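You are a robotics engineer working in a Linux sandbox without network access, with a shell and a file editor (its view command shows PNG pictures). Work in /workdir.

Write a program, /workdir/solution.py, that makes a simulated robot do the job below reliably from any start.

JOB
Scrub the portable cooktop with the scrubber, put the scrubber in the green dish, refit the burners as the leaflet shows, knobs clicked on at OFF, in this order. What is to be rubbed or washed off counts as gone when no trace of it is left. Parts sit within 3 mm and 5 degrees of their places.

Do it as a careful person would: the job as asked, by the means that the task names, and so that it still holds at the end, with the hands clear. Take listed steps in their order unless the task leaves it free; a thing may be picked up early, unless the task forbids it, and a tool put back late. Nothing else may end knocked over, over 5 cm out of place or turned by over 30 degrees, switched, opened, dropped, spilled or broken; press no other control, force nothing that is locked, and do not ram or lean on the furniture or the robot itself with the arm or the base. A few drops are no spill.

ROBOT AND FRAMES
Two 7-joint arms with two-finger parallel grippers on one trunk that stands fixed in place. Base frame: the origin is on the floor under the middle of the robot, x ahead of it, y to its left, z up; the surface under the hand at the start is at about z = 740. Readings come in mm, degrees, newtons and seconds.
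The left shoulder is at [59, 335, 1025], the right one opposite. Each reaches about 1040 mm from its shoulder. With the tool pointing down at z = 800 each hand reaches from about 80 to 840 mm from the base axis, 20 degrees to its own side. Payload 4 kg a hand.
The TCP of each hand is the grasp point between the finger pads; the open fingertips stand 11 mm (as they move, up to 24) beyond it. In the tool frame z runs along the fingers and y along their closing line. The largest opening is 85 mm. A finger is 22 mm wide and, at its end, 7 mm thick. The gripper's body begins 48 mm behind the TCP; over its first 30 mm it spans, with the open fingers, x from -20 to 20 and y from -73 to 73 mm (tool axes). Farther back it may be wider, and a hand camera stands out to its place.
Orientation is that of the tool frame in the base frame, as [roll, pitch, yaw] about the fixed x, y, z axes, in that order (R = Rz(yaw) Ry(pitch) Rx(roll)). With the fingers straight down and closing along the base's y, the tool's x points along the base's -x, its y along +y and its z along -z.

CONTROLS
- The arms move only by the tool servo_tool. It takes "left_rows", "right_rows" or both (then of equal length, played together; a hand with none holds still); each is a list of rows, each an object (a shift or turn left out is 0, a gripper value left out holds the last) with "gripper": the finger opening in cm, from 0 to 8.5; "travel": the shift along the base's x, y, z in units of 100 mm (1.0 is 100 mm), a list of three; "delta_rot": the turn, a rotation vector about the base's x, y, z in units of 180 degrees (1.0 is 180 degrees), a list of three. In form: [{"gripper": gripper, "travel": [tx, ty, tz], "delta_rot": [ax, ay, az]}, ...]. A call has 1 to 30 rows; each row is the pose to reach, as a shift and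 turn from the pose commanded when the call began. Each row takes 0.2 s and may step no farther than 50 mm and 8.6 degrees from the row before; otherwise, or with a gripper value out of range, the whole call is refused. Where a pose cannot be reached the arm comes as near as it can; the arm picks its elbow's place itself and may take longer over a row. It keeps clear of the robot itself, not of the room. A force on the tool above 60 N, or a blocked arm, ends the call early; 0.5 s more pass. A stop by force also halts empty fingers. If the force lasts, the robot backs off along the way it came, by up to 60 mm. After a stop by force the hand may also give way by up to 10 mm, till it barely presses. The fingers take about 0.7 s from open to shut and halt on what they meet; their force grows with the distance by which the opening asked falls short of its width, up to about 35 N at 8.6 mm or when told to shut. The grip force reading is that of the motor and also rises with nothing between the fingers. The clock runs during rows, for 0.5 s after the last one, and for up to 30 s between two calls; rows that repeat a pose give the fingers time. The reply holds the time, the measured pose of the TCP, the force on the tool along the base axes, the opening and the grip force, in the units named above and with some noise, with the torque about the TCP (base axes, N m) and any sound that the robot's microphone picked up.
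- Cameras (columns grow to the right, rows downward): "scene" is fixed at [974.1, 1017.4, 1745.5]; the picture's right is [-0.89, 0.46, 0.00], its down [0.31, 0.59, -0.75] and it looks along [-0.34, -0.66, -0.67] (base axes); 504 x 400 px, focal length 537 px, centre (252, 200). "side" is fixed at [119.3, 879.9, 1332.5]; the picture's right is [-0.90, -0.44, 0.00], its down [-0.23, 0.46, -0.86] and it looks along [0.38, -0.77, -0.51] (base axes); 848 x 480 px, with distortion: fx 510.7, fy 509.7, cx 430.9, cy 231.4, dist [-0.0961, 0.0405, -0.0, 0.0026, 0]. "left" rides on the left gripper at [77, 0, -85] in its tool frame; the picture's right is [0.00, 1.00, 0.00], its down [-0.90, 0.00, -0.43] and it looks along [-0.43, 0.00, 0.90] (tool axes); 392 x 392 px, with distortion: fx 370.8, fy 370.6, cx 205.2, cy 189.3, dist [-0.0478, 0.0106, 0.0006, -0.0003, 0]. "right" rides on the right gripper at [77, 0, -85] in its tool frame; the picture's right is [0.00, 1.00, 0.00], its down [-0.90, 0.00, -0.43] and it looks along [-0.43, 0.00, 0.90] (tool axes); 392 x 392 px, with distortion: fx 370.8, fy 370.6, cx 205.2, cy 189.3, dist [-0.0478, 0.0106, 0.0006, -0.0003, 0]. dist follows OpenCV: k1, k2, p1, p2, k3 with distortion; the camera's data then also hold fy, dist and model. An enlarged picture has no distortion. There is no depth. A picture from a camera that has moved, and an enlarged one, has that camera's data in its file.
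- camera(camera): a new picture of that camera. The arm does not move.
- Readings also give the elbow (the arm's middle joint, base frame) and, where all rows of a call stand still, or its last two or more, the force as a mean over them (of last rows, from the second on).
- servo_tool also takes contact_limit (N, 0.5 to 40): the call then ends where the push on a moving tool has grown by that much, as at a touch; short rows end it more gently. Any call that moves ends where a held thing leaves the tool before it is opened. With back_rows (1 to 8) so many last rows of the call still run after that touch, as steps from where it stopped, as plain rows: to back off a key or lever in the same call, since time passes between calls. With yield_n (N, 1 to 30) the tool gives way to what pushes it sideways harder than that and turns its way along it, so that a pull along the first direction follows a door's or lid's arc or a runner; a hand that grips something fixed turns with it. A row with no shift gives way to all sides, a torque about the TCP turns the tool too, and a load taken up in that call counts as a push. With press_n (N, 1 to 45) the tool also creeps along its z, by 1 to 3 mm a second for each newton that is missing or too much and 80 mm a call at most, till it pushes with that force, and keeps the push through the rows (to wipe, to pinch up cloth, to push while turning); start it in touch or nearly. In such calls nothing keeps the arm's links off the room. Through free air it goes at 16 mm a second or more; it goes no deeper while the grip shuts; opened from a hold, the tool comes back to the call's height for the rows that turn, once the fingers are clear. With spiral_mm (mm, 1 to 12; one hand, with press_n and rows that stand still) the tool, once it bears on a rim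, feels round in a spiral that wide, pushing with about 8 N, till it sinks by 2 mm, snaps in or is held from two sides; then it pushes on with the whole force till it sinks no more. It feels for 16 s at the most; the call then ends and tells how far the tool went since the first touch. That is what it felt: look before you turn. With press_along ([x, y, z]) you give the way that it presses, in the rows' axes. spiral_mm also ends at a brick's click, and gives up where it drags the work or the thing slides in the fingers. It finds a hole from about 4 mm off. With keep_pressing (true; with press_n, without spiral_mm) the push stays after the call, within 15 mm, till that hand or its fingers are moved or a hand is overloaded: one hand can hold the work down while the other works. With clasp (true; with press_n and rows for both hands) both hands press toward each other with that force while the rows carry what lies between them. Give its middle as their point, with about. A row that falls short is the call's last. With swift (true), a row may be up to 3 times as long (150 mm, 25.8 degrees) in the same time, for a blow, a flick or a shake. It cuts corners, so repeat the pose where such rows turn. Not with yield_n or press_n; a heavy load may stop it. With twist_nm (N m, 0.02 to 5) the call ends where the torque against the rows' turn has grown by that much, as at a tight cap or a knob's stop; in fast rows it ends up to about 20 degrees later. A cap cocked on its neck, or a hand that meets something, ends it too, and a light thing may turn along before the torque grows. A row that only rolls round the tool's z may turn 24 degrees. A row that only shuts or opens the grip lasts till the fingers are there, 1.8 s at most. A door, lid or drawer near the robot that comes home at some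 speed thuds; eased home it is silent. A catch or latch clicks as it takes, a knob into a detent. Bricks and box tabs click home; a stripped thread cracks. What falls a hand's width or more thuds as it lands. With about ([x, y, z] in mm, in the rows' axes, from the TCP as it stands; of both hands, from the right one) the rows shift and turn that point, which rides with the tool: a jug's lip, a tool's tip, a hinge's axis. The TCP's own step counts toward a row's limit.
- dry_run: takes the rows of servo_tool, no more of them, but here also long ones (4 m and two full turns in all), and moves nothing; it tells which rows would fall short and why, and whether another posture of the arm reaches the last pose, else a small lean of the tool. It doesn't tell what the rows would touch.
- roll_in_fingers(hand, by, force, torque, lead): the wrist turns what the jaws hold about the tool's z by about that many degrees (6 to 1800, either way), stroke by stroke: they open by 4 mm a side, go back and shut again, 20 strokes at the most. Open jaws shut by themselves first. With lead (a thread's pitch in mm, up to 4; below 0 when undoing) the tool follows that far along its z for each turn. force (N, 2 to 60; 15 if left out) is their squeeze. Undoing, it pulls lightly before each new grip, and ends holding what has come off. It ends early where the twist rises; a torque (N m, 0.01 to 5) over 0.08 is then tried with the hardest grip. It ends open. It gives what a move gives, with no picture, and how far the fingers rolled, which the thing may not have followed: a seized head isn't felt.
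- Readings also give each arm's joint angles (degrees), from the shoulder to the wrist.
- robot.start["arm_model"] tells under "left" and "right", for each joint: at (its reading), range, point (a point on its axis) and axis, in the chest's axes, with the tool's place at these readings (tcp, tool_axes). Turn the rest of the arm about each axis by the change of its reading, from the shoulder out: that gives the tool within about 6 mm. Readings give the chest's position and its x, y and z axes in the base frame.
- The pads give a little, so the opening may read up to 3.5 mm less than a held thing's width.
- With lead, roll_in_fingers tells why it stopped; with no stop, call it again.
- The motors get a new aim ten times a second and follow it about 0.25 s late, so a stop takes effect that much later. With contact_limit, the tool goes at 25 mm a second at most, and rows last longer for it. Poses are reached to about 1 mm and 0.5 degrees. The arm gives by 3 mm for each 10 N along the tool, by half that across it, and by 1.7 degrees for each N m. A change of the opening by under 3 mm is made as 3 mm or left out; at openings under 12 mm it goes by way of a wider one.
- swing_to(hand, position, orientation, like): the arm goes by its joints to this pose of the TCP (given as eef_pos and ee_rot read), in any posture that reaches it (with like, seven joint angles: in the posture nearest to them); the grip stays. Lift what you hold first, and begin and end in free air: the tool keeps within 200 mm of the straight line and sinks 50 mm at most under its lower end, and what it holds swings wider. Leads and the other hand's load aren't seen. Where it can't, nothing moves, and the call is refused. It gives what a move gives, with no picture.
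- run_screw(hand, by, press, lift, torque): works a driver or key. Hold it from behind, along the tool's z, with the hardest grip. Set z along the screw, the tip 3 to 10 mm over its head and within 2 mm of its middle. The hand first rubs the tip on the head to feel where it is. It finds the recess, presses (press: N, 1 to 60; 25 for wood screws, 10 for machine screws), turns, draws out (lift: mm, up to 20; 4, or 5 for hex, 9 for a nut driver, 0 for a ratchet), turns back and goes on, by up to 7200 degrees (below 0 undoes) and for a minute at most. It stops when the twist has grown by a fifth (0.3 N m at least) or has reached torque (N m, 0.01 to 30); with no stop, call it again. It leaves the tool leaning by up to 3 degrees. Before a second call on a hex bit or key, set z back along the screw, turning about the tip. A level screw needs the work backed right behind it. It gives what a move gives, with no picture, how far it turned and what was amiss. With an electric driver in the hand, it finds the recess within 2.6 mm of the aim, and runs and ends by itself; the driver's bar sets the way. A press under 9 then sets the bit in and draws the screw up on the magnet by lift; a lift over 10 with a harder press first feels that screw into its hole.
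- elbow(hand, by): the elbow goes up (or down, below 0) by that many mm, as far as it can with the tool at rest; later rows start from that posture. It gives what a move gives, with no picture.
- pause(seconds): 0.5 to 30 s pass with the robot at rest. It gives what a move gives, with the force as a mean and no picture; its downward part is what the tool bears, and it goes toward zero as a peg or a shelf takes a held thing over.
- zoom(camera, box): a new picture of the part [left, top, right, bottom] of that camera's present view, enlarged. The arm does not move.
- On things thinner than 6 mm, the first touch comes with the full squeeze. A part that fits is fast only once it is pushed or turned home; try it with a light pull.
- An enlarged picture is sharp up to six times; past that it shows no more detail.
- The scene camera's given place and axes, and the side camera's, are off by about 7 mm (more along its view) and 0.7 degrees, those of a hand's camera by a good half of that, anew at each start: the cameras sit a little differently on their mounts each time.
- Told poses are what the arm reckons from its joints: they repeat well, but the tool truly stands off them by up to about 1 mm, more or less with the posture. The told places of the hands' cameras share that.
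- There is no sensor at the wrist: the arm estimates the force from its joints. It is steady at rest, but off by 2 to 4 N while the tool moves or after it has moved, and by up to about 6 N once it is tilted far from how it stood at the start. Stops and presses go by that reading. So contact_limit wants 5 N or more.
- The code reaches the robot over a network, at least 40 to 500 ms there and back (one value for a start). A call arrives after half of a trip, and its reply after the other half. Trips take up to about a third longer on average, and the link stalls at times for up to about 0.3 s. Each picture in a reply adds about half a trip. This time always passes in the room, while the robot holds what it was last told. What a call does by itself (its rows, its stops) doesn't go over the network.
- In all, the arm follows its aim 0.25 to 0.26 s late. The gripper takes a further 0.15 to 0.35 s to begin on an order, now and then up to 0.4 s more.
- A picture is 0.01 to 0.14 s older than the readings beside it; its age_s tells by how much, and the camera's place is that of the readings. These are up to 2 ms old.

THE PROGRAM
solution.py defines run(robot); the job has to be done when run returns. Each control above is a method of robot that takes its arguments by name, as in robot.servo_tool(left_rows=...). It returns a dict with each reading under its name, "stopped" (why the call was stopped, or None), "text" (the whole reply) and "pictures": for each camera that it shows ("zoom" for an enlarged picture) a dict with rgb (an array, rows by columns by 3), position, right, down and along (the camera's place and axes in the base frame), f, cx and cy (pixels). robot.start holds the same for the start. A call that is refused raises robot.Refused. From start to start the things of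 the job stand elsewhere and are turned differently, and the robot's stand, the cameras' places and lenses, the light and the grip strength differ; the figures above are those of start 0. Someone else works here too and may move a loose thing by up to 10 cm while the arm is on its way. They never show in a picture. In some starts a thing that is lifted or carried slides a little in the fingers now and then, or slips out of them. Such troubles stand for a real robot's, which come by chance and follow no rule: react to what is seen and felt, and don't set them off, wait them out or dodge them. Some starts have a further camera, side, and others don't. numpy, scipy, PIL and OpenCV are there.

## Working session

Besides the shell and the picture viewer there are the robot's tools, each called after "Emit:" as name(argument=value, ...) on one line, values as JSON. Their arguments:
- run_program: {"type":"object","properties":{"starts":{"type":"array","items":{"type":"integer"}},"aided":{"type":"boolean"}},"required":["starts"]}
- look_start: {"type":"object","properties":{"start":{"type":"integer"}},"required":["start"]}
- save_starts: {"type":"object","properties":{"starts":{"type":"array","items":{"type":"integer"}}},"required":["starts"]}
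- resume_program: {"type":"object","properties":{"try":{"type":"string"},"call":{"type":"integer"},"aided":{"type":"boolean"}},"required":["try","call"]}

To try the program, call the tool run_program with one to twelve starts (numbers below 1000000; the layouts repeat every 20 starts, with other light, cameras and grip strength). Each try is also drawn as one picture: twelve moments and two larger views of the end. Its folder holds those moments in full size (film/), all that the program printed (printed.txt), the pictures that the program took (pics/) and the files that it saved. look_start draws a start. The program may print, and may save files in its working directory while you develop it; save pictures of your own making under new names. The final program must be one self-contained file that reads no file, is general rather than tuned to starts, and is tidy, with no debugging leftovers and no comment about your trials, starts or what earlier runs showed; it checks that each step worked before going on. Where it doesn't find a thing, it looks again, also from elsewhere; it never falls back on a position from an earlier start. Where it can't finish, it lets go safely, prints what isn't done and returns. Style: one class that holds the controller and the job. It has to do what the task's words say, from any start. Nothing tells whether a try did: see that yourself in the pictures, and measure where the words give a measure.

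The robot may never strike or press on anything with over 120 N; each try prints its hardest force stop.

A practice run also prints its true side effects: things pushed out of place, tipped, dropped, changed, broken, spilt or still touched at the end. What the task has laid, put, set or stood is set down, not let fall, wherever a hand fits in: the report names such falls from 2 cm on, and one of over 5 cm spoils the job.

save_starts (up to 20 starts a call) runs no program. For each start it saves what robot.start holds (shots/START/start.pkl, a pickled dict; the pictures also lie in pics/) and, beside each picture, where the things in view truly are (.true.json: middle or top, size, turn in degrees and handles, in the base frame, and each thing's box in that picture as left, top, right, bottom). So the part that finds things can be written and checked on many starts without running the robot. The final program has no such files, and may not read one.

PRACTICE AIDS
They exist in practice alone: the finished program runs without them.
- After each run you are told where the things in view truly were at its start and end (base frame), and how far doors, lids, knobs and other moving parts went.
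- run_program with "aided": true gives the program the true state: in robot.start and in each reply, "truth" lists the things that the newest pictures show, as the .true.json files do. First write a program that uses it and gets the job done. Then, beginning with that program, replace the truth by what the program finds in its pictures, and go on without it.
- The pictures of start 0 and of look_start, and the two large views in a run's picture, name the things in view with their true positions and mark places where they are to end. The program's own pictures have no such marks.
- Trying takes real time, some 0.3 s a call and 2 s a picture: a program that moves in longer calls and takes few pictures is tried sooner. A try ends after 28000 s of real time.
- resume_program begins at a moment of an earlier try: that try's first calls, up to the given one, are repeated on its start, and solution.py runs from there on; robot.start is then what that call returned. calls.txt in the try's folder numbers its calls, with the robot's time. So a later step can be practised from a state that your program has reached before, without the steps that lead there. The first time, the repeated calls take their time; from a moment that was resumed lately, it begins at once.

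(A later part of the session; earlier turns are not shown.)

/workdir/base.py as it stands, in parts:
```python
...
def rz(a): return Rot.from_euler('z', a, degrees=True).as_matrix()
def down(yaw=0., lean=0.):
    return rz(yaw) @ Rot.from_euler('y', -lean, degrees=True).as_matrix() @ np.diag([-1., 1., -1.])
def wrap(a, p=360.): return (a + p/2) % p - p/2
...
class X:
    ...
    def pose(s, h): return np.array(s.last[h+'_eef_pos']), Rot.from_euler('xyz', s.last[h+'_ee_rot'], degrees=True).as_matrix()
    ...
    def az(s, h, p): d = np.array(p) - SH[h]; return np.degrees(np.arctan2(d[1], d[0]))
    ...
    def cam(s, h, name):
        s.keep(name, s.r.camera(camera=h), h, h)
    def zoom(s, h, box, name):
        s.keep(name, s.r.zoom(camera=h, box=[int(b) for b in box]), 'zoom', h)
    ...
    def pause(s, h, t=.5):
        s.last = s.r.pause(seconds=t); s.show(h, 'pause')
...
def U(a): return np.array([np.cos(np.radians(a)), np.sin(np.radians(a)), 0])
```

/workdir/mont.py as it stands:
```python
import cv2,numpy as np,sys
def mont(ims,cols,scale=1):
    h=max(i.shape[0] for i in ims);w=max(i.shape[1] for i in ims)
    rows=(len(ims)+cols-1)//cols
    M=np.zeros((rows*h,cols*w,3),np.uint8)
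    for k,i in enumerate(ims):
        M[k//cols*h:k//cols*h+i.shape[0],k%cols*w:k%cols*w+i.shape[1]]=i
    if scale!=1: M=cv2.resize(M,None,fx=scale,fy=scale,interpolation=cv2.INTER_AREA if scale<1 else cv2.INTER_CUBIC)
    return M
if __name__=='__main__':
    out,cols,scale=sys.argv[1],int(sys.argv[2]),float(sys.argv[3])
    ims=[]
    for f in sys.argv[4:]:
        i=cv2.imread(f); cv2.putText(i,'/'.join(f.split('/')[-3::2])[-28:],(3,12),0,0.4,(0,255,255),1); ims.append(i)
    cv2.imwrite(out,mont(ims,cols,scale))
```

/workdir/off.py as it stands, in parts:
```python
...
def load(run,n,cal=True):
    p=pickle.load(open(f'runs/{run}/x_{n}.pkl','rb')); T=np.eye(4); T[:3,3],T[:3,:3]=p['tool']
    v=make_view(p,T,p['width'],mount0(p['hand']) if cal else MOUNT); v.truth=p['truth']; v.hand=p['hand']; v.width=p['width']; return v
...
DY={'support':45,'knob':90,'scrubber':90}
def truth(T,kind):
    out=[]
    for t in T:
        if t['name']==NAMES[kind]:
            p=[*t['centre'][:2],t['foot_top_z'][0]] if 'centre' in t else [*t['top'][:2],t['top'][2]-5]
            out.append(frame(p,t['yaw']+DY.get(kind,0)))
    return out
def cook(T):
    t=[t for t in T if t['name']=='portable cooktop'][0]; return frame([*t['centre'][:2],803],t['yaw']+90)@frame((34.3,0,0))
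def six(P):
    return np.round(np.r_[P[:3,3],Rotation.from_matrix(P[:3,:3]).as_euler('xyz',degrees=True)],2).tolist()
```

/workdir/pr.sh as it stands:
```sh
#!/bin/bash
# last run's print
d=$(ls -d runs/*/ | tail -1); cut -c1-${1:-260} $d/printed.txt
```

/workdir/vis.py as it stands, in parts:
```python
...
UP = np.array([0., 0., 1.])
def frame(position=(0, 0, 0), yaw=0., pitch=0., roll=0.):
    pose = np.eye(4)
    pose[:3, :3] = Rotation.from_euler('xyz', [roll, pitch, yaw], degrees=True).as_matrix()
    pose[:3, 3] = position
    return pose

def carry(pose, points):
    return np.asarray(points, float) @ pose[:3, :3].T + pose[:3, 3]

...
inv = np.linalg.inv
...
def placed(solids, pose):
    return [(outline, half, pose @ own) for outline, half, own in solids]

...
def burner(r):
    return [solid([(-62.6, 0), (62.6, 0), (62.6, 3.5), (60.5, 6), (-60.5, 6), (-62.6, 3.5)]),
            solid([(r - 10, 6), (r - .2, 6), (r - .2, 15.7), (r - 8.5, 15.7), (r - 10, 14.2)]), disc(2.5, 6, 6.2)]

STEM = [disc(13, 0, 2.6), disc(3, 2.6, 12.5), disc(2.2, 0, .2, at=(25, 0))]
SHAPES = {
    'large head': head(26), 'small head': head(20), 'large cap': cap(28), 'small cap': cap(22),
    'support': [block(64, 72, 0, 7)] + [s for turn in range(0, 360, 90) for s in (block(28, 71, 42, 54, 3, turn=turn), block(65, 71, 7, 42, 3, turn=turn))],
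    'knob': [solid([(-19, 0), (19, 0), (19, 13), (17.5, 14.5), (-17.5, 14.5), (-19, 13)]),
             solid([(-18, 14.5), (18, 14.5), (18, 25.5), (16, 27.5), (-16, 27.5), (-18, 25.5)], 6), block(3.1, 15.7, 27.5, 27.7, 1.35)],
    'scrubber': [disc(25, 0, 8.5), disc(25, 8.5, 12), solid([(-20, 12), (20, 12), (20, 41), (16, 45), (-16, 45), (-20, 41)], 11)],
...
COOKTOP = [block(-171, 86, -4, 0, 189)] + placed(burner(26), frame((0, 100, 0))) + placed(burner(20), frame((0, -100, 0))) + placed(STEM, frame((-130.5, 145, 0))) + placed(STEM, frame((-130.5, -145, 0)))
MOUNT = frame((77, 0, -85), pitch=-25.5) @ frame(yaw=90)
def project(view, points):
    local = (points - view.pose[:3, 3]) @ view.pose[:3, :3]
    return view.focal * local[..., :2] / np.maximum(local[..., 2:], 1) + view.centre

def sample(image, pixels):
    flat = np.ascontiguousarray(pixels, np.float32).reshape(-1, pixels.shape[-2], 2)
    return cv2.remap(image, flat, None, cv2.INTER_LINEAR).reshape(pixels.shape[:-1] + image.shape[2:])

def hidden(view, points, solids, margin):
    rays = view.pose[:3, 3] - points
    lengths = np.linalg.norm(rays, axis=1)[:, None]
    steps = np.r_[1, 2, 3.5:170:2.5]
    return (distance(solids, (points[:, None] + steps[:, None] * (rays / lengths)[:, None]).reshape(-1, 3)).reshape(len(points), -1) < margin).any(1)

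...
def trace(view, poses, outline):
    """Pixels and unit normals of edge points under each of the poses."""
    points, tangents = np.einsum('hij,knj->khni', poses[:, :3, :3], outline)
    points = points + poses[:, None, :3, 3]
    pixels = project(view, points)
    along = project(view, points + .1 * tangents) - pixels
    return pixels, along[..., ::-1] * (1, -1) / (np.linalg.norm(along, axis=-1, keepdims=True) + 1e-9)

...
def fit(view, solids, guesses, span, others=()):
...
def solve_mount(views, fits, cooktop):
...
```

View /workdir/v/a.png

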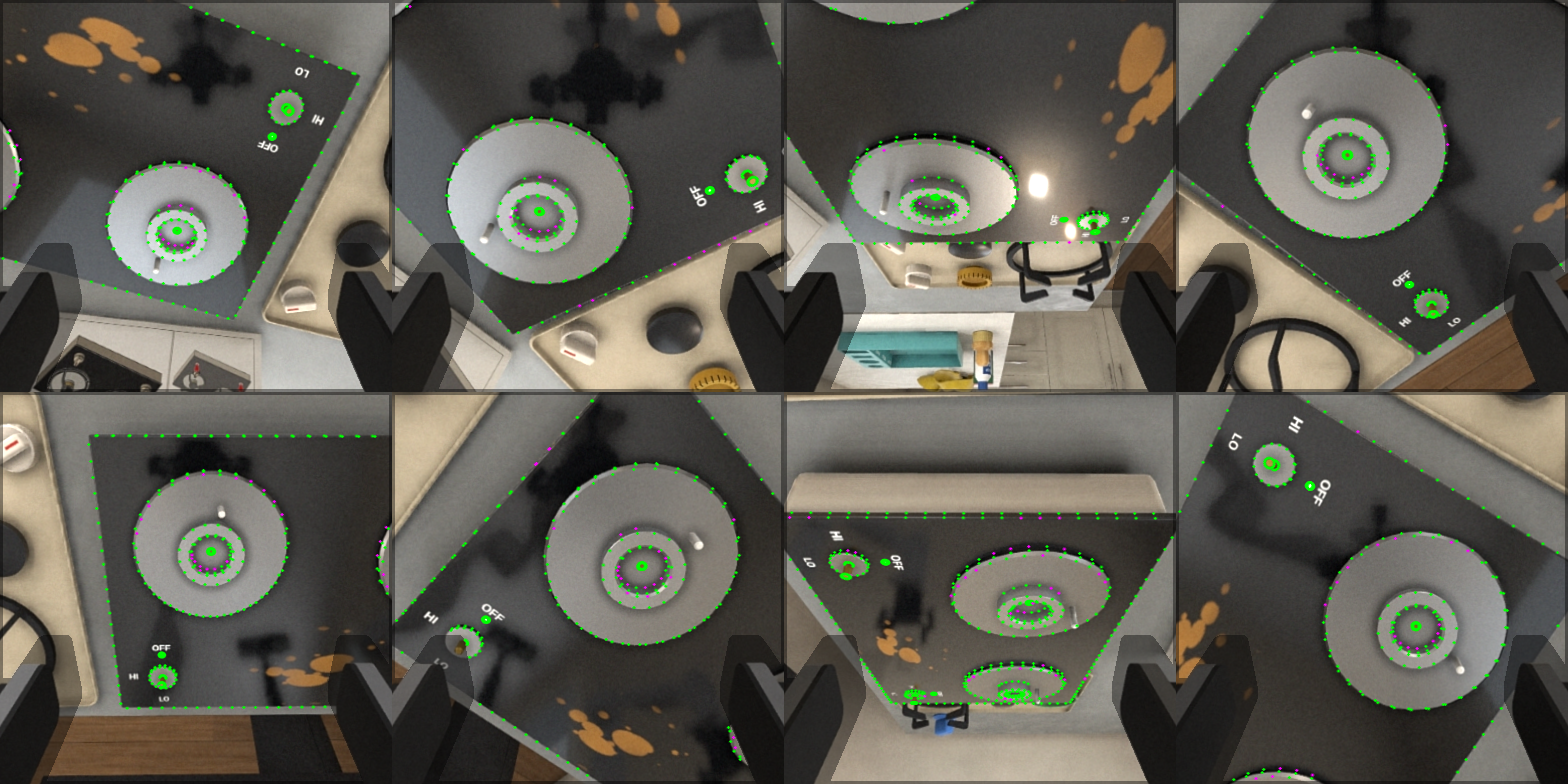

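```bash
cd /workdir && cat > e5.py <<'E'
def run(robot):
    x = X(robot); x.show=lambda h,t: None
    T = robot.start['truth']; pickle.dump(T, open('x_truth.pkl','wb'))
    ck = [t for t in T if t['name']=='portable cooktop'][0]; cy=ck['yaw']+90; b=U(cy); l=U(cy+90); O=np.array([*ck['centre'][:2],803])+34.3*b
    Z=np.array([0,0,1.])
    def err(h,tag):
        p,R=x.pose(h); e=Rot.from_matrix(R@aim[1].T).as_rotvec(degrees=True)
        print(tag,x.last['t'],np.round(p-aim[0],1),np.round(e,2),x.last[h+'_contact_force'],[int(q) for q in x.last[h+'_joint angles']])
    for h,s in (('right',-1),('left',1)):
        q=[s*0,20,0,85,0,75,90]
        x.last=robot.swing_to(hand=h,position=[500,s*(460 if s>0 else 400),1080],orientation=[180,0,180+90*s],like=q)
        print(x.last['text'][-300:] if x.last['stopped'] else '',x.last['t'],x.last[h+'_eef_pos'],x.last[h+'_ee_rot'],x.last[h+'_joint angles'])
    def go(h,p,yaw,step=45,hold=0,**kw):
        nonlocal aim
        p0,R0=aim; y0=np.degrees(np.arctan2(-R0[0,1],R0[1,1])); dy=wrap(yaw-y0)
        n=int(max(1,np.ceil(np.linalg.norm(p-p0)/step),np.ceil(abs(dy)/8)))
        rows=[{'travel':((p-p0)*min(i,n)/n/100).tolist(),'delta_rot':[0,0,dy*min(i,n)/n/180]} for i in range(1,n+1+hold)]
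        x.last=robot.servo_tool(**{h+'_rows':rows},**kw); aim=(p,rz(dy)@R0)
    for h,s in (('left',1),('right',-1)):
        aim=(np.array([500,s*(460 if s>0 else 400),1080.]),down(90*s)); x.pause(h); err(h,'swing')
        B=O+s*100*l*np.sign(l[1]); F=O-100*b; f=x.az(h,B)
        for k,(p,yaw) in enumerate([(F+Z*220,f+90*s),(B+Z*110,f+90*s),(B+Z*110,f+180*s),(B+Z*110,f+270*s),(F+Z*220,f+270*s),(F+Z*220,f+180*s)]):
            go(h,p,yaw); err(h,f'mv{k}'); x.pause(h); err(h,' p'); x.cam(h,f'{h}{k}'); x.pause(h); err(h,' p'); x.zoom(h,[0,0,392,392],f'{h}z{k}')
        x.pause(h,3); err(h,' p3')
        go(h,B+Z*110,aim and f+180*s); err(h,'mv'); x.pause(h); err(h,' p')
        for d in ([.3,0,0],[0,.3,0],[-.6,0,0],[0,-.6,0],[0,0,-5],[0,0,-20],[10,0,0],[0,10,0]):
            go(h,aim[0]+d,f+180*s); err(h,f'd{d}'); x.pause(h); err(h,' p')
        go(h,aim[0]-Z*15,f+180*s,step=3,contact_limit=6); err(h,'slow')
        go(h,np.array([500,s*(460 if s>0 else 400),1080.]),90*s)
E
cat base.py e5.py > solution.py
```

```text
(no output)
```

Emit:
run_program(starts=[25], aided=true)

```text
start 25: the program ran to its end; ended at 125 s after 106 calls; force stops 0; side effects: none; picture: runs/009_start25/film.png
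truly, at the start (base frame, mm): scrubber middle [535.0, -418.0, 762.0], turned 7.0 degrees; portable cooktop middle [413.0, 106.0, 783.0], turned -91.0 degrees; green dish top [582.0, -165.0, 749.0], turned -90.0 degrees; large burner head middle [494.0, 490.0, 755.0], turned -90.0 degrees; large burner cap middle [494.0, 395.0, 752.0], turned -90.0 degrees; pan support middle [375.0, 440.0, 771.0], turned -90.0 degrees; small burner head middle [498.0, -196.0, 755.0], turned 131.0 degrees; small burner cap middle [494.0, -265.0, 752.0], turned -90.0 degrees; pan support middle [375.0, -220.0, 771.0], turned -90.0 degrees; burner knob middle [579.0, 439.0, 758.0], turned -178.0 degrees; burner knob middle [693.0, 376.0, 754.0], turned -146.0 degrees; scrubber tray middle [462.0, -220.0, 745.0], turned -90.0 degrees; green dish middle [582.0, -165.0, 752.0], turned -90.0 degrees
truly, at the end (base frame, mm): scrubber middle [535.0, -418.0, 762.0], turned 7.0 degrees; portable cooktop middle [413.0, 106.0, 783.0], turned -91.0 degrees; green dish top [582.0, -165.0, 749.0], turned -90.0 degrees; large burner head middle [494.0, 490.0, 755.0], turned -90.0 degrees; large burner cap middle [494.0, 395.0, 752.0], turned -90.0 degrees; pan support middle [375.0, 440.0, 771.0], turned -90.0 degrees; small burner head middle [498.0, -196.0, 755.0], turned 131.0 degrees; small burner cap middle [494.0, -265.0, 752.0], turned -90.0 degrees; pan support middle [375.0, -220.0, 771.0], turned -90.0 degrees; burner knob middle [579.0, 439.0, 758.0], turned -178.0 degrees; burner knob middle [693.0, 376.0, 754.0], turned -146.0 degrees; knob tray middle [462.0, 440.0, 745.0], turned -90.0 degrees; scrubber tray middle [462.0, -220.0, 745.0], turned -90.0 degrees; green dish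 middle [582.0, -165.0, 752.0], turned -90.0 degrees
.06 0.03] [0.9, 1.0, -0.1] [56, 35, 25, 85, -16, 62, -75]
mv4 90.2 [-0.6  0.1  0.2] [-0.01 -0.14 -0.07] [0.8, -0.7, -1.4] [72, 31, 27, 70, -14, 81, -94]
 p 91.3 [-0.5 -0.2 -0.7] [ 0.01  0.14 -0.07] [0.2, -0.4, -0.5] [71, 31, 27, 70, -14, 81, -94]
 p 92.6 [-0.5 -0.2 -0.5] [ 0.01  0.14 -0.07] [0.2, -0.4, -0.5] [71, 31, 27, 70, -14, 81, -94]
mv5 95.8 [-0.4 -0.  -0.4] [-0.06  0.22  0.33] [-1.6, -0.1, -0.8] [59, 30, 5, 69, -3, 80, -12]
 p 97.0 [-0.  -0.2 -0.4] [0.02 0.28 0.13] [-1.4, -0.6, -0.8] [59, 30, 5, 69, -3, 80, -12]
 p 98.3 [-0.  -0.2 -0.4] [0.02 0.28 0.13] [-1.4, -0.6, -0.9] [59, 30, 5, 69, -3, 80, -12]
 p3 102.1 [-0.  -0.2 -0.4] [0.02 0.28 0.13] [-1.4, -0.5, -0.9] [59, 30, 5, 69, -3, 80, -12]
mv 103.5 [-0.3 -0.1 -0.4] [0.16 0.27 0.13] [0.7, 0.5, 1.4] [45, 34, 7, 84, -5, 61, 4]
 p 104.6 [-0.1 -0.5 -0.3] [-0.   -0.    0.03] [-0.6, 0.3, 1.6] [45, 33, 7, 85, -4, 61, 4]
d[0.3, 0, 0] 105.4 [-0.1  0.1 -0.4] [-0.   -0.    0.03] [0.1, -0.8, -0.1] [45, 34, 7, 84, -4, 61, 4]
 p 106.6 [-0.2  0.1 -0.1] [-0.   -0.    0.03] [0.3, -0.5, -0.1] [45, 34, 7, 85, -4, 61, 4]
d[0, 0.3, 0] 107.4 [-0.2 -0.2 -0.2] [-0.   -0.    0.03] [0.2, -0.5, -0.1] [45, 34, 7, 85, -4, 61, 4]
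 p 108.5 [-0.2 -0.2 -0.1] [-0.   -0.    0.03] [0.3, -0.5, -0.2] [45, 34, 7, 85, -4, 61, 4]
d[-0.6, 0, 0] 109.3 [-0.4 -0.  -0.4] [-0.   -0.    0.03] [0.5, 0.0, -0.3] [45, 33, 7, 85, -4, 61, 4]
 p 110.4 [-0.4 -0.  -0.2] [-0.   -0.    0.03] [0.4, 0.0, -0.4] [45, 33, 7, 85, -4, 61, 4]
d[0, -0.6, 0] 111.2 [ 0.7  0.1 -0.1] [-0.   -0.    0.03] [0.1, 0.5, -0.2] [45, 34, 7, 85, -4, 61, 4]
 p 112.4 [ 0.6  0.1 -0.3] [-0.   -0.    0.03] [0.1, 0.5, -0.1] [45, 34, 7, 85, -4, 61, 4]
d[0, 0, -5] 113.2 [ 0.1 -0.1 -0.3] [-0.   -0.    0.03] [-0.5, 0.1, 1.0] [45, 34, 7, 85, -4, 60, 4]
 p 114.3 [ 0.2 -0.1  0.1] [-0.   -0.    0.03] [-0.5, 0.1, 1.0] [45, 34, 7, 85, -4, 60, 4]
d[0, 0, -20] 115.1 [ 0.5  0.4 -0.7] [-0.   -0.    0.03] [-0.4, 0.0, 0.8] [45, 35, 7, 87, -5, 57, 4]
 p 116.3 [ 0.2  0.3 -0.5] [-0.   -0.    0.03] [-0.5, 0.5, 0.5] [45, 35, 7, 87, -5, 57, 4]
d[10, 0, 0] 117.1 [ 0.6 -0.2  0.3] [-0.   -0.    0.03] [-1.3, -0.5, -0.4] [44, 36, 7, 85, -5, 58, 5]
 p 118.2 [ 0.3 -0.1 -0.1] [-0.   -0.    0.03] [-1.3, -0.5, -0.4] [44, 36, 7, 85, -5, 58, 5]
d[0, 10, 0] 119.0 [0.2 0.3 0. ] [-0.08 -0.07  0.03] [0.0, -0.9, -0.5] [45, 37, 7, 83, -5, 59, 4]
 p 120.1 [0.3 0.1 0.2] [-0.   -0.    0.03] [-0.1, -0.8, -0.4] [45, 37, 7, 83, -5, 59, 4]
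slow 121.8 [-0.2 -0.1 -0.7] [-0.   -0.    0.03] [-0.1, -0.6, 1.5] [45, 38, 7, 85, -5, 56, 4]
```

```bash
cd /workdir && ./pr.sh 150 | head -60
```

```text
 2.9 [499.9, -400.0, 1079.9] [-179.9, 0.0, 89.9] [-9.1, 18.5, 0.2, 77.8, -0.1, 83.8, 99.1]
 6.0 [499.9, 460.2, 1080.2] [179.8, -0.1, -89.8] [-14.9, 20.4, 2.7, 75.0, -1.0, 84.9, 107.3]
swing 7.1 [0.  0.1 0.2] [-0.1  0.2  0.1] [1.6, 1.2, 1.9] [-14, 20, 2, 75, 0, 84, 107]
mv0 10.3 [0.2 0.8 0.3] [ 0.19 -0.06  0.08] [1.3, 1.0, 1.2] [21, 10, -19, 100, 3, 70, 66]
 p 11.4 [0.2 0.7 0.3] [ 0.19 -0.06  0.08] [1.2, 1.1, 1.1] [21, 10, -19, 100, 3, 70, 66]
 p 12.8 [0.2 0.7 0.3] [ 0.19 -0.06  0.08] [1.3, 1.0, 1.2] [21, 10, -19, 100, 3, 70, 66]
mv1 14.4 [ 0.2  1.2 -0.2] [-0.16  0.16 -0.02] [0.4, 2.0, 0.6] [7, 23, -13, 104, 6, 52, 84]
 p 15.5 [0.7 0.6 0.2] [-0.   -0.   -0.02] [0.4, 1.1, 1.1] [7, 23, -13, 104, 6, 52, 84]
 p 16.8 [0.8 0.5 0.2] [-0.   -0.   -0.02] [0.5, 1.2, 1.0] [7, 23, -13, 104, 6, 52, 84]
mv2 20.7 [-0.1 -0.1  0.2] [-0.13 -0.06 -0.02] [2.0, 0.7, 0.3] [23, 22, 8, 105, -4, 52, 5]
 p 21.9 [-0.1  0.   0.3] [-0.13 -0.06 -0.02] [2.1, 0.8, 0.3] [23, 22, 8, 105, -4, 52, 5]
 p 23.2 [-0.1  0.   0.3] [-0.13 -0.06 -0.02] [2.0, 0.8, 0.2] [23, 22, 8, 105, -4, 52, 5]
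mv3 26.4 [ 0.3 -1.  -0.8] [0.25 0.13 0.08] [2.5, 1.5, 0.9] [39, 23, 29, 106, -13, 54, -75]
 p 27.5 [ 0.2 -0.5 -0.3] [ 0.09 -0.03  0.08] [2.6, 1.7, 0.6] [39, 23, 29, 106, -13, 53, -75]
 p 28.8 [ 0.2 -0.5 -0.4] [ 0.09 -0.03  0.08] [2.6, 1.7, 0.5] [39, 23, 29, 106, -13, 53, -75]
mv4 30.4 [-0.3 -0.1  0.7] [ 0.13 -0.25  0.08] [2.2, 2.2, 0.0] [60, 9, 26, 101, -4, 70, -104]
 p 31.6 [-0.2 -0.  -0.1] [ 0.09 -0.03  0.08] [2.1, 2.8, 0.7] [60, 9, 26, 101, -4, 70, -104]
 p 32.9 [-0.2 -0.   0. ] [ 0.09 -0.03  0.08] [2.1, 2.7, 0.8] [60, 9, 26, 101, -4, 70, -104]
mv5 36.1 [-0.2 -0.2  0.1] [-0.09  0.03 -0.32] [3.8, 1.0, 1.0] [52, 9, 17, 101, -3, 70, -15]
 p 37.2 [-0.2 -0.2  0.1] [-0.19  0.06 -0.12] [3.8, 1.1, 1.0] [52, 9, 17, 101, -3, 70, -15]
 p 38.5 [-0.2 -0.2  0.1] [-0.09  0.03 -0.12] [3.8, 1.1, 0.9] [52, 9, 17, 101, -3, 70, -15]
 p3 42.4 [-0.2 -0.2  0.1] [-0.09  0.03 -0.12] [3.8, 1.0, 1.0] [52, 9, 17, 101, -3, 70, -15]
mv 43.8 [-0.3 -0.1 -0.3] [-0.22  0.28 -0.12] [1.4, 1.2, 1.4] [32, 22, 20, 105, -10, 53, 11]
 p 44.9 [-0.4 -0.4  0.1] [-0.09  0.03 -0.12] [0.9, 1.8, 1.7] [33, 22, 20, 106, -10, 53, 11]
d[0.3, 0, 0] 45.7 [-0.7 -0.4  0.1] [-0.09  0.03 -0.12] [1.0, 1.9, 1.7] [33, 22, 20, 106, -10, 53, 11]
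 p 46.8 [-0.7 -0.4  0.1] [-0.09  0.03 -0.12] [1.0, 1.9, 1.6] [33, 22, 20, 106, -10, 53, 11]
d[0, 0.3, 0] 47.6 [0.1 0.4 0.1] [-0.09  0.03 -0.12] [0.9, 1.6, 1.4] [32, 22, 20, 105, -10, 53, 11]
 p 48.8 [0.1 0.4 0. ] [-0.09  0.03 -0.12] [0.8, 1.6, 1.5] [32, 22, 20, 105, -10, 53, 11]
d[-0.6, 0, 0] 49.6 [0.7 0.3 0. ] [-0.09  0.03 -0.12] [0.8, 1.7, 1.5] [32, 22, 20, 105, -10, 53, 11]
 p 50.7 [0.7 0.3 0. ] [-0.09  0.03 -0.12] [0.9, 1.6, 1.5] [32, 22, 20, 105, -10, 53, 11]
d[0, -0.6, 0] 51.5 [-0.1  0.1 -0.2] [-0.09  0.03 -0.12] [0.8, 1.3, 1.3] [33, 22, 20, 106, -10, 53, 11]
 p 52.6 [-0.   0.1 -0.2] [-0.09  0.03 -0.12] [0.9, 1.5, 1.3] [33, 22, 20, 106, -10, 53, 11]
d[0, 0, -5] 53.5 [ 0.4 -0.3 -0.2] [-0.09  0.03 -0.12] [1.3, -0.6, 1.1] [32, 23, 20, 106, -10, 52, 11]
 p 54.6 [ 0.3 -0.2  0.1] [-0.09  0.03 -0.12] [1.4, -0.6, 1.2] [32, 23, 20, 106, -10, 52, 11]
d[0, 0, -20] 55.4 [0.1 0.1 0. ] [-0.06  0.13 -0.02] [3.4, 1.3, 3.7] [32, 25, 20, 107, -11, 49, 12]
 p 56.5 [0.1 0.1 0. ] [-0.09  0.03 -0.12] [3.3, 1.3, 3.5] [32, 25, 20, 108, -11, 48, 12]
d[10, 0, 0] 57.4 [0.1 0.1 0.2] [-0.09  0.03 -0.12] [3.3, 0.9, 1.2] [31, 26, 19, 106, -11, 49, 12]
 p 58.5 [-0.1  0.2  0.2] [-0.09  0.03 -0.12] [3.2, 1.0, 1.3] [31, 26, 19, 106, -11, 49, 12]
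d[0, 10, 0] 59.3 [-0.   0.  -0.1] [-0.19  0.06 -0.12] [1.6, -0.4, 2.5] [30, 25, 19, 106, -11, 49, 13]
 p 60.4 [-0.  -0.2 -0.1] [-0.09  0.03 -0.12] [1.7, -0.5, 2.5] [30, 25, 19, 106, -11, 49, 13]
slow 62.0 [-0.1 -0.4 -0.1] [-0.09  0.03 -0.12] [1.6, 3.1, 2.3] [29, 27, 19, 107, -12, 47, 14]
swing 65.6 [-0.2  0.1 -0.3] [ 0.   0.1 -0.1] [-0.9, 0.1, 0.4] [-9, 18, 0, 77, 0, 83, 99]
mv0 69.3 [ 0.2 -0.9  0.9] [ 0.06 -0.22  0.03] [0.4, 1.5, -0.5] [44, 32, -21, 69, 11, 80, 66]
 p 70.5 [ 0.2 -0.9  0.6] [ 0.06 -0.22  0.03] [0.4, 1.4, -0.5] [44, 32, -21, 69, 11, 80, 66]
 p 71.8 [ 0.2 -0.9  0.7] [ 0.06 -0.22  0.03] [0.3, 1.5, -0.5] [44, 32, -21, 69, 11, 80, 66]
mv1 74.1 [-0.   0.5  0.5] [-0.08 -0.07  0.03] [0.5, -0.2, 0.2] [29, 35, -19, 84, 12, 62, 80]
 p 75.2 [-0.   0.4  0.4] [ 0.   -0.    0.03] [0.3, -0.2, 0.1] [29, 35, -19, 84, 12, 62, 80]
 p 76.5 [-0.   0.4  0.4] [ 0.   -0.    0.03] [0.4, -0.2, 0.1] [29, 35, -19, 84, 12, 62, 80]
mv2 80.5 [-0.2 -0.  -0.7] [-0.07  0.08  0.03] [0.3, 0.9, 1.0] [43, 34, 3, 84, -2, 61, 2]
 p 81.6 [-0.3 -0.  -0.3] [-0.07  0.08  0.03] [0.3, 1.0, 1.0] [43, 34, 3, 84, -2, 61, 2]
 p 82.9 [-0.4 -0.  -0.4] [-0.07  0.08  0.03] [0.4, 1.0, 1.0] [43, 34, 3, 84, -2, 61, 2]
mv3 86.2 [-0.4 -0.1 -0.2] [ 0.22  0.06 -0.17] [0.8, 0.6, -0.3] [56, 35, 25, 85, -16, 62, -76]
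 p 87.3 [-0.4 -0.   0.1] [0.22 0.06 0.03] [0.8, 1.0, -0.1] [56, 35, 25, 85, -16, 62, -75]
 p 88.6 [-0.4 -0.   0. ] [0.22 0.06 0.03] [0.9, 1.0, -0.1] [56, 35, 25, 85, -16, 62, -75]
mv4 90.2 [-0.6  0.1  0.2] [-0.01 -0.14 -0.07] [0.8, -0.7, -1.4] [72, 31, 27, 70, -14, 81, -94]
 p 91.3 [-0.5 -0.2 -0.7] [ 0.01  0.14 -0.07] [0.2, -0.4, -0.5] [71, 31, 27, 70, -14, 81, -94]
 p 92.6 [-0.5 -0.2 -0.5] [ 0.01  0.14 -0.07] [0.2, -0.4, -0.5] [71, 31, 27, 70, -14, 81, -94]
mv5 95.8 [-0.4 -0.  -0.4] [-0.06  0.22  0.33] [-1.6, -0.1, -0.8] [59, 30, 5, 69, -3, 80, -12]
 p 97.0 [-0.  -0.2 -0.4] [0.02 0.28 0.13] [-1.4, -0.6, -0.8] [59, 30, 5, 69, -3, 80, -12]
 p 98.3 [-0.  -0.2 -0.4] [0.02 0.28 0.13] [-1.4, -0.6, -0.9] [59, 30, 5, 69, -3, 80, -12]
```

```bash
cd /workdir && cat > t2.py <<'E'
from off import *
import sys
vis.OFF=float(sys.argv[1])
R='009_start25'
G=cook(pickle.load(open(f'runs/{R}/x_truth.pkl','rb'))); print(six(G))
def calib(ids,told=False):
    vs=[load(R,i,False) for i in ids]
    if told:
        for v,i in zip(vs,ids):
            p=pickle.load(open(f'runs/{R}/x_{i}.pkl','rb')); M=np.array([p['right'],p['down'],p['along']]).T; U,_,W=np.linalg.svd(M)
            C=np.eye(4); C[:3,:3]=U@W; C[:3,3]=p['position']; v.tool=C@inv(MOUNT); v.pose=C
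    P=G
    for span in [(10,10,10,1,1,1.5),(2,2,2,.5,.5,.5)]:
        fs=[fit(v,COOKTOP,[P],span) for v in vs]
        M,P,x,r=solve_mount(vs,fs,G)
    axis=[(inv(M)@[0,0,z,1])[:3]-(inv(MOUNT)@[0,0,z,1])[:3] for z in (30,110,220)]
    print(ids[0],[i[-1] for i in ids],told,np.round(x,2),round(r,3),np.round(axis,2).tolist()); return vs,fs,P
for h in ('left','right'):
  for z in ('','z'):
    for told in (False,True):
        vs,fs,P=calib([f'{h}{z}{i}' for i in range(6)],told)
        if z: print('   per view',[np.round((f.pose@np.array([0,100*(1 if h=='left' else -1),0,1])-P@np.array([0,100*(1 if h=='left' else -1),0,1]))[:3],1).tolist() for f in fs])
  calib([f'{h}z{i}' for i in (0,1,3,4)]);calib([f'{h}z{i}' for i in (1,3,5)]);calib([f'{h}z{i}' for i in (0,2,4)])
E
python t2.py 0; python t2.py 0.5
```

```text
[447.29, 105.4, 803.0, 0.0, 0.0, -1.0]
left0 ['0', '1', '2', '3', '4', '5'] False [-0.88  2.94  0.39  0.28 -0.22 -0.06  0.67 -0.11  0.01] 0.362 [[1.4, -2.27, -0.48], [1.72, -1.91, -0.31], [2.16, -1.42, -0.08]]
left0 ['0', '1', '2', '3', '4', '5'] True [-0.34  3.07  0.07  0.28 -0.32  0.07  0.77  0.82 -0.12] 0.361 [[1.12, -2.4, -0.16], [1.48, -2.04, 0.01], [1.97, -1.55, 0.24]]
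leftz0 ['0', '1', '2', '3', '4', '5'] False [-1.02  2.96  0.46  0.3  -0.19 -0.    0.66 -0.1  -0.02] 0.37 [[1.47, -2.26, -0.55], [1.71, -1.88, -0.38], [2.04, -1.37, -0.14]]
   per view [[0.2, 0.2, -0.2], [-0.2, -0.3, 0.3], [0.1, -0.0, 0.5], [-0.2, 0.0, 0.3], [-0.1, -0.2, -0.4], [-0.2, 0.3, -0.3]]
leftz0 ['0', '1', '2', '3', '4', '5'] True [-0.44  3.09  0.08  0.3  -0.29  0.05  0.8   0.86 -0.09] 0.365 [[1.16, -2.39, -0.17], [1.49, -2.01, 0.0], [1.96, -1.5, 0.25]]
   per view [[0.2, 0.3, -0.4], [-0.3, -0.1, 0.3], [0.2, -0.1, 0.4], [-0.2, -0.1, 0.1], [-0.1, -0.2, -0.4], [-0.1, 0.1, -0.0]]
leftz0 ['0', '1', '3', '4'] False [-0.97  3.13  0.45  0.32 -0.2  -0.06  0.71 -0.12  0.01] 0.376 [[1.43, -2.36, -0.55], [1.71, -1.95, -0.36], [2.11, -1.39, -0.09]]
leftz1 ['1', '3', '5'] False [-0.27  1.97  0.72  0.01 -0.41  0.27 -0.04 -0.21 -0.35] 0.378 [[1.33, -1.94, -0.73], [1.68, -1.93, -0.73], [2.16, -1.9, -0.72]]
leftz0 ['0', '2', '4'] False [-0.94  1.7   0.48  0.1  -0.25  0.06  0.84 -0.21 -0.18] 0.339 [[1.56, -1.47, -0.52], [1.84, -1.35, -0.46], [2.22, -1.18, -0.38]]
right0 ['0', '1', '2', '3', '4', '5'] False [ 2.3   1.19 -9.68 -0.1  -0.11 -0.15 -0.16 -0.7  -0.16] 0.337 [[-2.07, -1.46, 9.71], [-1.84, -1.59, 9.65], [-1.53, -1.77, 9.57]]
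right0 ['0', '1', '2', '3', '4', '5'] True [ 1.770e+00  6.700e-01 -1.245e+01 -2.200e-01 -1.000e-02 -1.500e-01
 -5.200e-01 -3.000e-01 -1.200e-01] 0.355 [[-1.81, -1.24, 12.52], [-1.7, -1.51, 12.39], [-1.56, -1.89, 12.21]]
rightz0 ['0', '1', '2', '3', '4', '5'] False [ 2.41  1.1  -9.62 -0.11 -0.12 -0.2  -0.21 -0.69 -0.12] 0.352 [[-2.17, -1.38, 9.66], [-1.9, -1.52, 9.59], [-1.53, -1.7, 9.51]]
   per view [[0.1, -0.1, -0.4], [-0.2, 0.0, -0.2], [0.1, 0.1, 0.3], [-0.1, 0.0, 0.3], [-0.1, 0.2, 0.2], [-0.1, -0.4, -0.1]]
rightz0 ['0', '1', '2', '3', '4', '5'] True [ 1.760e+00  6.300e-01 -1.242e+01 -2.100e-01  1.000e-02 -1.600e-01
 -5.500e-01 -3.500e-01 -1.000e-01] 0.356 [[-1.83, -1.19, 12.49], [-1.74, -1.46, 12.36], [-1.62, -1.83, 12.19]]
   per view [[0.1, -0.2, -0.8], [-0.3, 0.0, -0.3], [0.2, 0.0, 0.3], [-0.0, 0.1, 0.4], [0.2, 0.3, -0.1], [-0.0, -0.3, -0.1]]
rightz0 ['0', '1', '3', '4'] False [ 2.54  1.11 -9.71 -0.11 -0.14 -0.15 -0.22 -0.69 -0.15] 0.351 [[-2.23, -1.39, 9.75], [-1.97, -1.52, 9.68], [-1.61, -1.71, 9.59]]
rightz1 ['1', '3', '5'] False [ 2.72  0.56 -9.55 -0.25 -0.17 -0.35 -0.47 -0.66 -0.01] 0.361 [[-2.4, -1.21, 9.64], [-1.97, -1.53, 9.49], [-1.39, -1.96, 9.28]]
rightz0 ['0', '2', '4'] False [ 2.02  0.33 -9.63 -0.23 -0.02 -0.28 -0.19 -0.46  0.02] 0.317 [[-2.07, -0.92, 9.71], [-1.88, -1.2, 9.57], [-1.61, -1.59, 9.38]]
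[447.29, 105.4, 803.0, 0.0, 0.0, -1.0]
left0 ['0', '1', '2', '3', '4', '5'] False [-0.9   2.93  0.45  0.35 -0.29 -0.06  0.66 -0.11  0.01] 0.359 [[1.57, -2.09, -0.57], [1.97, -1.65, -0.36], [2.52, -1.04, -0.07]]
left0 ['0', '1', '2', '3', '4', '5'] True [-0.39  3.03  0.12  0.35 -0.38  0.08  0.77  0.83 -0.12] 0.366 [[1.32, -2.21, -0.23], [1.75, -1.77, -0.03], [2.35, -1.17, 0.25]]
leftz0 ['0', '1', '2', '3', '4', '5'] False [-1.06  2.93  0.5   0.36 -0.25 -0.    0.65 -0.1  -0.02] 0.371 [[1.66, -2.07, -0.62], [1.98, -1.61, -0.4], [2.42, -0.98, -0.11]]
   per view [[0.1, 0.1, -0.2], [-0.2, -0.2, 0.2], [0.0, -0.1, 0.4], [-0.2, -0.0, 0.1], [-0.1, -0.3, -0.5], [-0.2, 0.2, -0.2]]
leftz0 ['0', '1', '2', '3', '4', '5'] True [-0.51  3.04  0.14  0.36 -0.35  0.06  0.79  0.86 -0.09] 0.374 [[1.37, -2.18, -0.25], [1.78, -1.73, -0.04], [2.34, -1.1, 0.26]]
   per view [[0.2, 0.4, -0.4], [-0.3, -0.1, 0.3], [0.2, -0.2, 0.5], [-0.2, -0.1, 0.1], [-0.1, -0.3, -0.4], [-0.0, 0.1, 0.1]]
leftz0 ['0', '1', '3', '4'] False [-1.02  3.09  0.5   0.39 -0.26 -0.06  0.71 -0.11  0.02] 0.385 [[1.62, -2.16, -0.63], [1.99, -1.66, -0.39], [2.49, -0.98, -0.07]]
leftz1 ['1', '3', '5'] False [-0.34  1.81  0.8   0.05 -0.47  0.3  -0.11 -0.21 -0.37] 0.365 [[1.55, -1.7, -0.83], [1.96, -1.64, -0.8], [2.53, -1.55, -0.76]]
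leftz0 ['0', '2', '4'] False [-0.89  1.57  0.52  0.15 -0.33  0.07  0.84 -0.26 -0.2 ] 0.339 [[1.71, -1.22, -0.57], [2.09, -1.03, -0.48], [2.6, -0.78, -0.36]]
right0 ['0', '1', '2', '3', '4', '5'] False [ 2.28  1.15 -9.62 -0.04 -0.17 -0.16 -0.16 -0.69 -0.15] 0.341 [[-1.89, -1.25, 9.64], [-1.58, -1.3, 9.62], [-1.15, -1.36, 9.59]]
right0 ['0', '1', '2', '3', '4', '5'] True [  1.72   0.64 -12.41  -0.15  -0.07  -0.15  -0.51  -0.3   -0.12] 0.348 [[-1.6, -1.03, 12.46], [-1.42, -1.22, 12.37], [-1.18, -1.48, 12.25]]
rightz0 ['0', '1', '2', '3', '4', '5'] False [ 2.4   1.06 -9.57 -0.04 -0.19 -0.2  -0.19 -0.7  -0.12] 0.355 [[-1.99, -1.17, 9.59], [-1.63, -1.22, 9.56], [-1.14, -1.29, 9.53]]
   per view [[0.2, -0.1, -0.4], [-0.3, 0.1, -0.1], [0.1, 0.1, 0.3], [-0.0, -0.0, 0.3], [-0.1, 0.2, 0.2], [-0.0, -0.3, -0.0]]
rightz0 ['0', '1', '2', '3', '4', '5'] True [  1.72   0.63 -12.37  -0.14  -0.06  -0.16  -0.54  -0.35  -0.1 ] 0.355 [[-1.63, -1.0, 12.42], [-1.46, -1.17, 12.34], [-1.23, -1.41, 12.22]]
   per view [[0.2, -0.2, -0.9], [-0.3, 0.0, -0.3], [0.2, 0.1, 0.2], [0.0, 0.1, 0.4], [0.1, 0.3, -0.1], [-0.0, -0.3, 0.0]]
rightz0 ['0', '1', '3', '4'] False [ 2.53  1.05 -9.66 -0.04 -0.21 -0.15 -0.21 -0.69 -0.15] 0.354 [[-2.05, -1.17, 9.68], [-1.7, -1.22, 9.66], [-1.23, -1.29, 9.62]]
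rightz1 ['1', '3', '5'] False [ 2.59  0.38 -9.47 -0.22 -0.21 -0.39 -0.52 -0.67  0.02] 0.372 [[-2.19, -0.96, 9.55], [-1.69, -1.23, 9.42], [-1.01, -1.6, 9.23]]
rightz0 ['0', '2', '4'] False [ 1.88  0.16 -9.59 -0.18 -0.06 -0.3  -0.2  -0.41  0.05] 0.325 [[-1.82, -0.63, 9.65], [-1.56, -0.85, 9.55], [-1.2, -1.16, 9.4]]
```

```bash
cd /workdir && python - <<'E'
from off import *
for i in range(0,20,3):
    s=pickle.load(open(f'shots/{i}/start.pkl','rb')); out=[]
    for h in ('left','right'):
        p=s['pictures'][h]; T=np.eye(4); T[:3,3]=s[h+'_eef_pos']; T[:3,:3]=Rotation.from_euler('xyz',s[h+'_ee_rot'],degrees=True).as_matrix()
        C=np.eye(4); C[:3,:3]=np.array([p['right'],p['down'],p['along']]).T; C[:3,3]=p['position']
        out.append((six(inv(MOUNT)@inv(T)@C),p['f'],p['cx'],p['cy']))
    print(i,out)
E
cat > shp.py <<'E'
from off import *
def circle_fit(obs, label, reach=1.0):
    """obs: list of (view, pose, solids); per circle of each lathe solid find dr,dz"""
    solids=obs[0][2]
    for si,(ol,half,own) in enumerate(solids):
        if half: continue
        for r,z in ol[ol[:,0]>0]:
            A=[];b=[];W=[];Cn=[]
            for v,P,_ in obs:
                a=np.linspace(0,2*np.pi,90,endpoint=False); e=np.c_[np.cos(a),np.sin(a),0*a]; Q=P@own
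                pts=carry(Q,e*r+UP*z); k=(sample(v.free,project(v,pts))>.99)&~hidden(v,pts,placed(solids,P),-.2)
                if k.sum()<3: continue
                e=e[k]; px,n=trace(v,Q[None],np.stack([e*r+UP*z,np.c_[-e[:,1],e[:,0],0*e[:,0]]])); px,n=px[0],n[0]
                Jr=((project(v,carry(Q,e*(r+.1)+UP*z))-px)*n).sum(1)*10; Jz=((project(v,carry(Q,e*r+UP*(z+.1)))-px)*n).sum(1)*10
                sc=v.focal/np.linalg.norm(Q[:3,3]-v.pose[:3,3]); of=np.arange(-4*reach*sc,4*reach*sc,.25)
                pr=sample(v.smooth,px[:,None]+of[:,None]*n[:,None]); c=np.linalg.norm(pr[:,4:]-pr[:,:-4],axis=2)/3**.5; of=of[2:-2]
                pk=np.zeros_like(c,bool); pk[:,1:-1]=(c[:,1:-1]>=c[:,:-2])&(c[:,1:-1]>c[:,2:])
                m=pk*c**2/(c**2+9)*np.exp(-.5*(of/sc/reach)**2); j=m.argmax(1); i=np.arange(len(j))
                A.append(np.c_[Jr,Jz]/sc); b.append(of[j]/sc); W.append(m[i,j]); Cn.append(c[i,j])
            if not A: continue
            A,b,W,Cn=map(np.concatenate,(A,b,W,Cn))
            x=least_squares(lambda x:np.r_[(A@x-b)*W,x*.3],[0,0],loss='cauchy',f_scale=.1).x
            print(label,si,(float(r),float(z)),'->',np.round([r+x[0],z+x[1]],2),'n',len(b),'w %.2f c %.1f res %.2f'%(W.mean(),np.median(Cn),np.median(abs(A@x-b))))
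if __name__=='__main__':
    R='005_start0'
    for lab,S,site,names in [('bl',burner(26),(0,100),[f'bl{i}' for i in range(8)]+[f'blz{i}' for i in range(8)]),('bs',burner(20),(0,-100),[f'bs{i}' for i in range(8,12)]+[f'bsz{i}' for i in range(8,12)]),('stem',STEM,(-130.5,145),[f'sl{i}' for i in range(8)])]:
        obs=[]
        for n in names:
            v=load(R,n); G=cook(v.truth)@frame((*site,0)); f=fit(v,S,[G],(3,3,0,0,0,0)); obs.append((v,f.pose,S))
        circle_fit(obs,lab,.7)
    for kind,pre,ids,p7 in [('large head','lh',range(12,16),'lh'),('small head','sh',range(16,20),'sh'),('large cap','lc',range(12,16),'lc'),('small cap','sc',range(16,20),'sc'),('knob','kn',range(12,16),'kn0'),('support','su',range(12,16),'sul'),('dish','di',range(16,20),None),('scrubber','sb',range(16,20),None)]:
        obs=[]; S=SHAPES[kind]
        for run,n in [(R,f'{pre}{i}') for i in ids]+([('007_start0',p7+s) for s in ('_pre','_low')] if p7 else []):
            v=load(run,n); G=min(truth(v.truth,kind),key=lambda P:np.linalg.norm(project(v,P[:3,3])-196)); f=fit(v,S,[G],(3,3,0,0,0,2 if kind in DY else 0)); obs.append((v,f.pose,S))
        circle_fit(obs,kind,.7)
E
python shp.py
```

```text
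0 [([1.3, 0.01, 0.45, -0.03, 0.07, 0.02], 370.8, 205.2, 189.3), ([0.15, 0.05, 0.36, -0.02, 0.08, 0.01], 370.8, 205.2, 189.3)]
3 [([-0.46, -0.84, 0.0, 0.1, 0.06, 0.07], 370.8, 205.2, 189.3), ([-0.1, -0.17, 0.58, 0.01, 0.12, 0.08], 370.8, 205.2, 189.3)]
6 [([1.1, -0.62, 0.15, 0.12, -0.04, 0.0], 370.8, 205.2, 189.3), ([0.1, -0.03, 0.76, 0.15, -0.08, 0.02], 370.8, 205.2, 189.3)]
9 [([0.9, -0.08, 0.4, 0.01, -0.04, -0.03], 370.8, 205.2, 189.3), ([0.2, -0.08, 0.4, 0.08, -0.05, -0.06], 370.8, 205.2, 189.3)]
12 [([-0.3, 1.04, 0.83, 0.09, 0.03, -0.07], 370.8, 205.2, 189.3), ([-0.08, -0.12, 0.72, 0.01, 0.04, -0.05], 370.8, 205.2, 189.3)]
15 [([-0.47, 0.95, 0.79, -0.01, -0.02, 0.01], 370.8, 205.2, 189.3), ([0.1, 0.2, 0.39, 0.04, -0.02, -0.04], 370.8, 205.2, 189.3)]
18 [([-0.3, -0.85, 0.15, 0.05, -0.04, -0.02], 370.8, 205.2, 189.3), ([-0.1, -0.4, 0.37, 0.06, -0.02, -0.0], 370.8, 205.2, 189.3)]
bl 0 (62.6, 0.0) -> [62.44 -0.42] n 293 w 0.78 c 8.6 res 0.18
bl 0 (62.6, 3.5) -> [62.62  3.59] n 645 w 0.86 c 26.8 res 0.16
bl 0 (60.5, 6.0) -> [60.73  6.03] n 769 w 0.86 c 19.9 res 0.12
bl 1 (16.0, 6.0) -> [16.22  5.98] n 716 w 0.41 c 2.8 res 0.15
bl 1 (25.8, 6.0) -> [26.01  5.79] n 661 w 0.48 c 3.4 res 0.12
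bl 1 (25.8, 15.7) -> [25.78 15.81] n 1351 w 0.88 c 12.4 res 0.14
bl 1 (17.5, 15.7) -> [17.71 16.05] n 1429 w 0.79 c 13.3 res 0.09
bl 1 (16.0, 14.2) -> [16.18 14.56] n 1366 w 0.74 c 11.7 res 0.11
bl 2 (2.5, 6.0) -> [2.92 6.34] n 1440 w 0.77 c 14.9 res 0.09
bl 2 (2.5, 6.2) -> [2.91 6.34] n 1440 w 0.79 c 14.9 res 0.09
bs 0 (62.6, 0.0) -> [62.41 -0.46] n 131 w 0.78 c 14.2 res 0.31
bs 0 (62.6, 3.5) -> [62.6   3.39] n 357 w 0.86 c 25.0 res 0.17
bs 0 (60.5, 6.0) -> [60.65  6.15] n 366 w 0.89 c 23.0 res 0.09
bs 1 (10.0, 6.0) -> [10.01  6.03] n 348 w 0.18 c 1.5 res 0.37
bs 1 (19.8, 6.0) -> [19.97  5.89] n 356 w 0.54 c 4.7 res 0.15
bs 1 (19.8, 15.7) -> [19.78 15.73] n 689 w 0.90 c 12.3 res 0.11
bs 1 (11.5, 15.7) -> [12.11 14.78] n 720 w 0.57 c 11.3 res 0.10
bs 1 (10.0, 14.2) -> [ 9.93 13.75] n 720 w 0.18 c 1.5 res 0.46
bs 2 (2.5, 6.0) -> [2.91 6.44] n 720 w 0.79 c 20.4 res 0.09
bs 2 (2.5, 6.2) -> [2.91 6.45] n 720 w 0.80 c 20.4 res 0.09
stem 0 (13.0, 0.0) -> [13.02  0.  ] n 393 w 0.85 c 9.0 res 0.10
stem 0 (13.0, 2.6) -> [12.98  2.45] n 707 w 0.95 c 30.4 res 0.08
stem 1 (3.0, 2.6) -> [2.96 3.06] n 440 w 0.88 c 14.4 res 0.06
stem 1 (3.0, 12.5) -> [ 3.05 12.24] n 720 w 0.91 c 18.0 res 0.08
stem 2 (2.2, 0.0) -> [2.22 0.34] n 720 w 0.96 c 56.6 res 0.07
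stem 2 (2.2, 0.2) -> [2.23 0.34] n 720 w 0.98 c 56.8 res 0.07
large head 0 (26.0, 8.0) -> [26.08  7.91] n 257 w 0.83 c 8.1 res 0.08
large head 0 (26.0, 22.0) -> [26.08 21.85] n 540 w 0.84 c 11.1 res 0.14
large head 0 (20.0, 22.0) -> [20.05 22.1 ] n 540 w 0.71 c 8.7 res 0.06
large head 0 (19.0, 21.0) -> [19.02 21.08] n 540 w 0.79 c 9.3 res 0.06
large head 1 (19.0, 15.0) -> [19.09 14.98] n 289 w 0.71 c 5.7 res 0.05
small head 0 (20.0, 8.0) -> [20.16  8.  ] n 267 w 0.80 c 7.8 res 0.04
small head 0 (20.0, 22.0) -> [20.1  21.82] n 540 w 0.83 c 11.7 res 0.17
small head 0 (14.0, 22.0) -> [14.07 22.16] n 540 w 0.84 c 11.9 res 0.06
small head 0 (13.0, 21.0) -> [13.05 21.1 ] n 527 w 0.86 c 11.6 res 0.06
small head 1 (13.0, 15.0) -> [13.09 14.99] n 274 w 0.79 c 7.5 res 0.05
small head 2 (9.5, 0.0) -> [10.07 -0.09] n 31 w 0.78 c 12.2 res 0.05
large cap 0 (28.0, 6.0) -> [28.03  5.91] n 252 w 0.70 c 6.9 res 0.07
large cap 0 (28.0, 13.5) -> [28.08 13.57] n 540 w 0.87 c 25.1 res 0.05
large cap 1 (18.5, 0.0) -> [18.68 -0.58] n 20 w 0.23 c 2.6 res 0.17
small cap 0 (22.0, 6.0) -> [22.11  5.98] n 263 w 0.71 c 6.5 res 0.05
small cap 0 (22.0, 13.5) -> [22.13 13.58] n 540 w 0.83 c 19.0 res 0.05
knob 0 (19.0, 0.0) -> [19.07  0.24] n 267 w 0.74 c 11.6 res 0.06
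knob 0 (19.0, 13.0) -> [19.08 12.86] n 430 w 0.92 c 15.2 res 0.05
knob 0 (17.5, 14.5) -> [17.56 14.42] n 365 w 0.75 c 8.0 res 0.05
support 0 (64.0, 0.0) -> [63.78  1.42] n 252 w 0.71 c 16.1 res 0.17
support 0 (72.0, 0.0) -> [72.15 -0.42] n 198 w 0.85 c 19.3 res 0.12
support 0 (72.0, 7.0) -> [72.26  7.29] n 440 w 0.65 c 19.6 res 0.20
support 0 (64.0, 7.0) -> [63.69  7.64] n 423 w 0.57 c 8.3 res 0.17
dish 0 (39.0, 0.0) -> [39.42 -0.26] n 201 w 0.24 c 1.7 res 0.32
dish 0 (42.0, 0.0) -> [42.2   0.25] n 154 w 0.78 c 7.8 res 0.07
dish 0 (42.0, 15.5) -> [42.04 15.91] n 360 w 0.79 c 9.6 res 0.11
dish 0 (39.0, 15.5) -> [39.09 15.17] n 360 w 0.84 c 10.5 res 0.10
scrubber 0 (25.0, 0.0) -> [25.1   0.56] n 162 w 0.82 c 9.7 res 0.07
scrubber 0 (25.0, 8.5) -> [25.08  8.72] n 165 w 0.93 c 13.8 res 0.06
scrubber 1 (25.0, 8.5) -> [25.08  8.72] n 165 w 0.93 c 13.8 res 0.06
scrubber 1 (25.0, 12.0) -> [25.13 11.82] n 225 w 0.87 c 11.0 res 0.06
```

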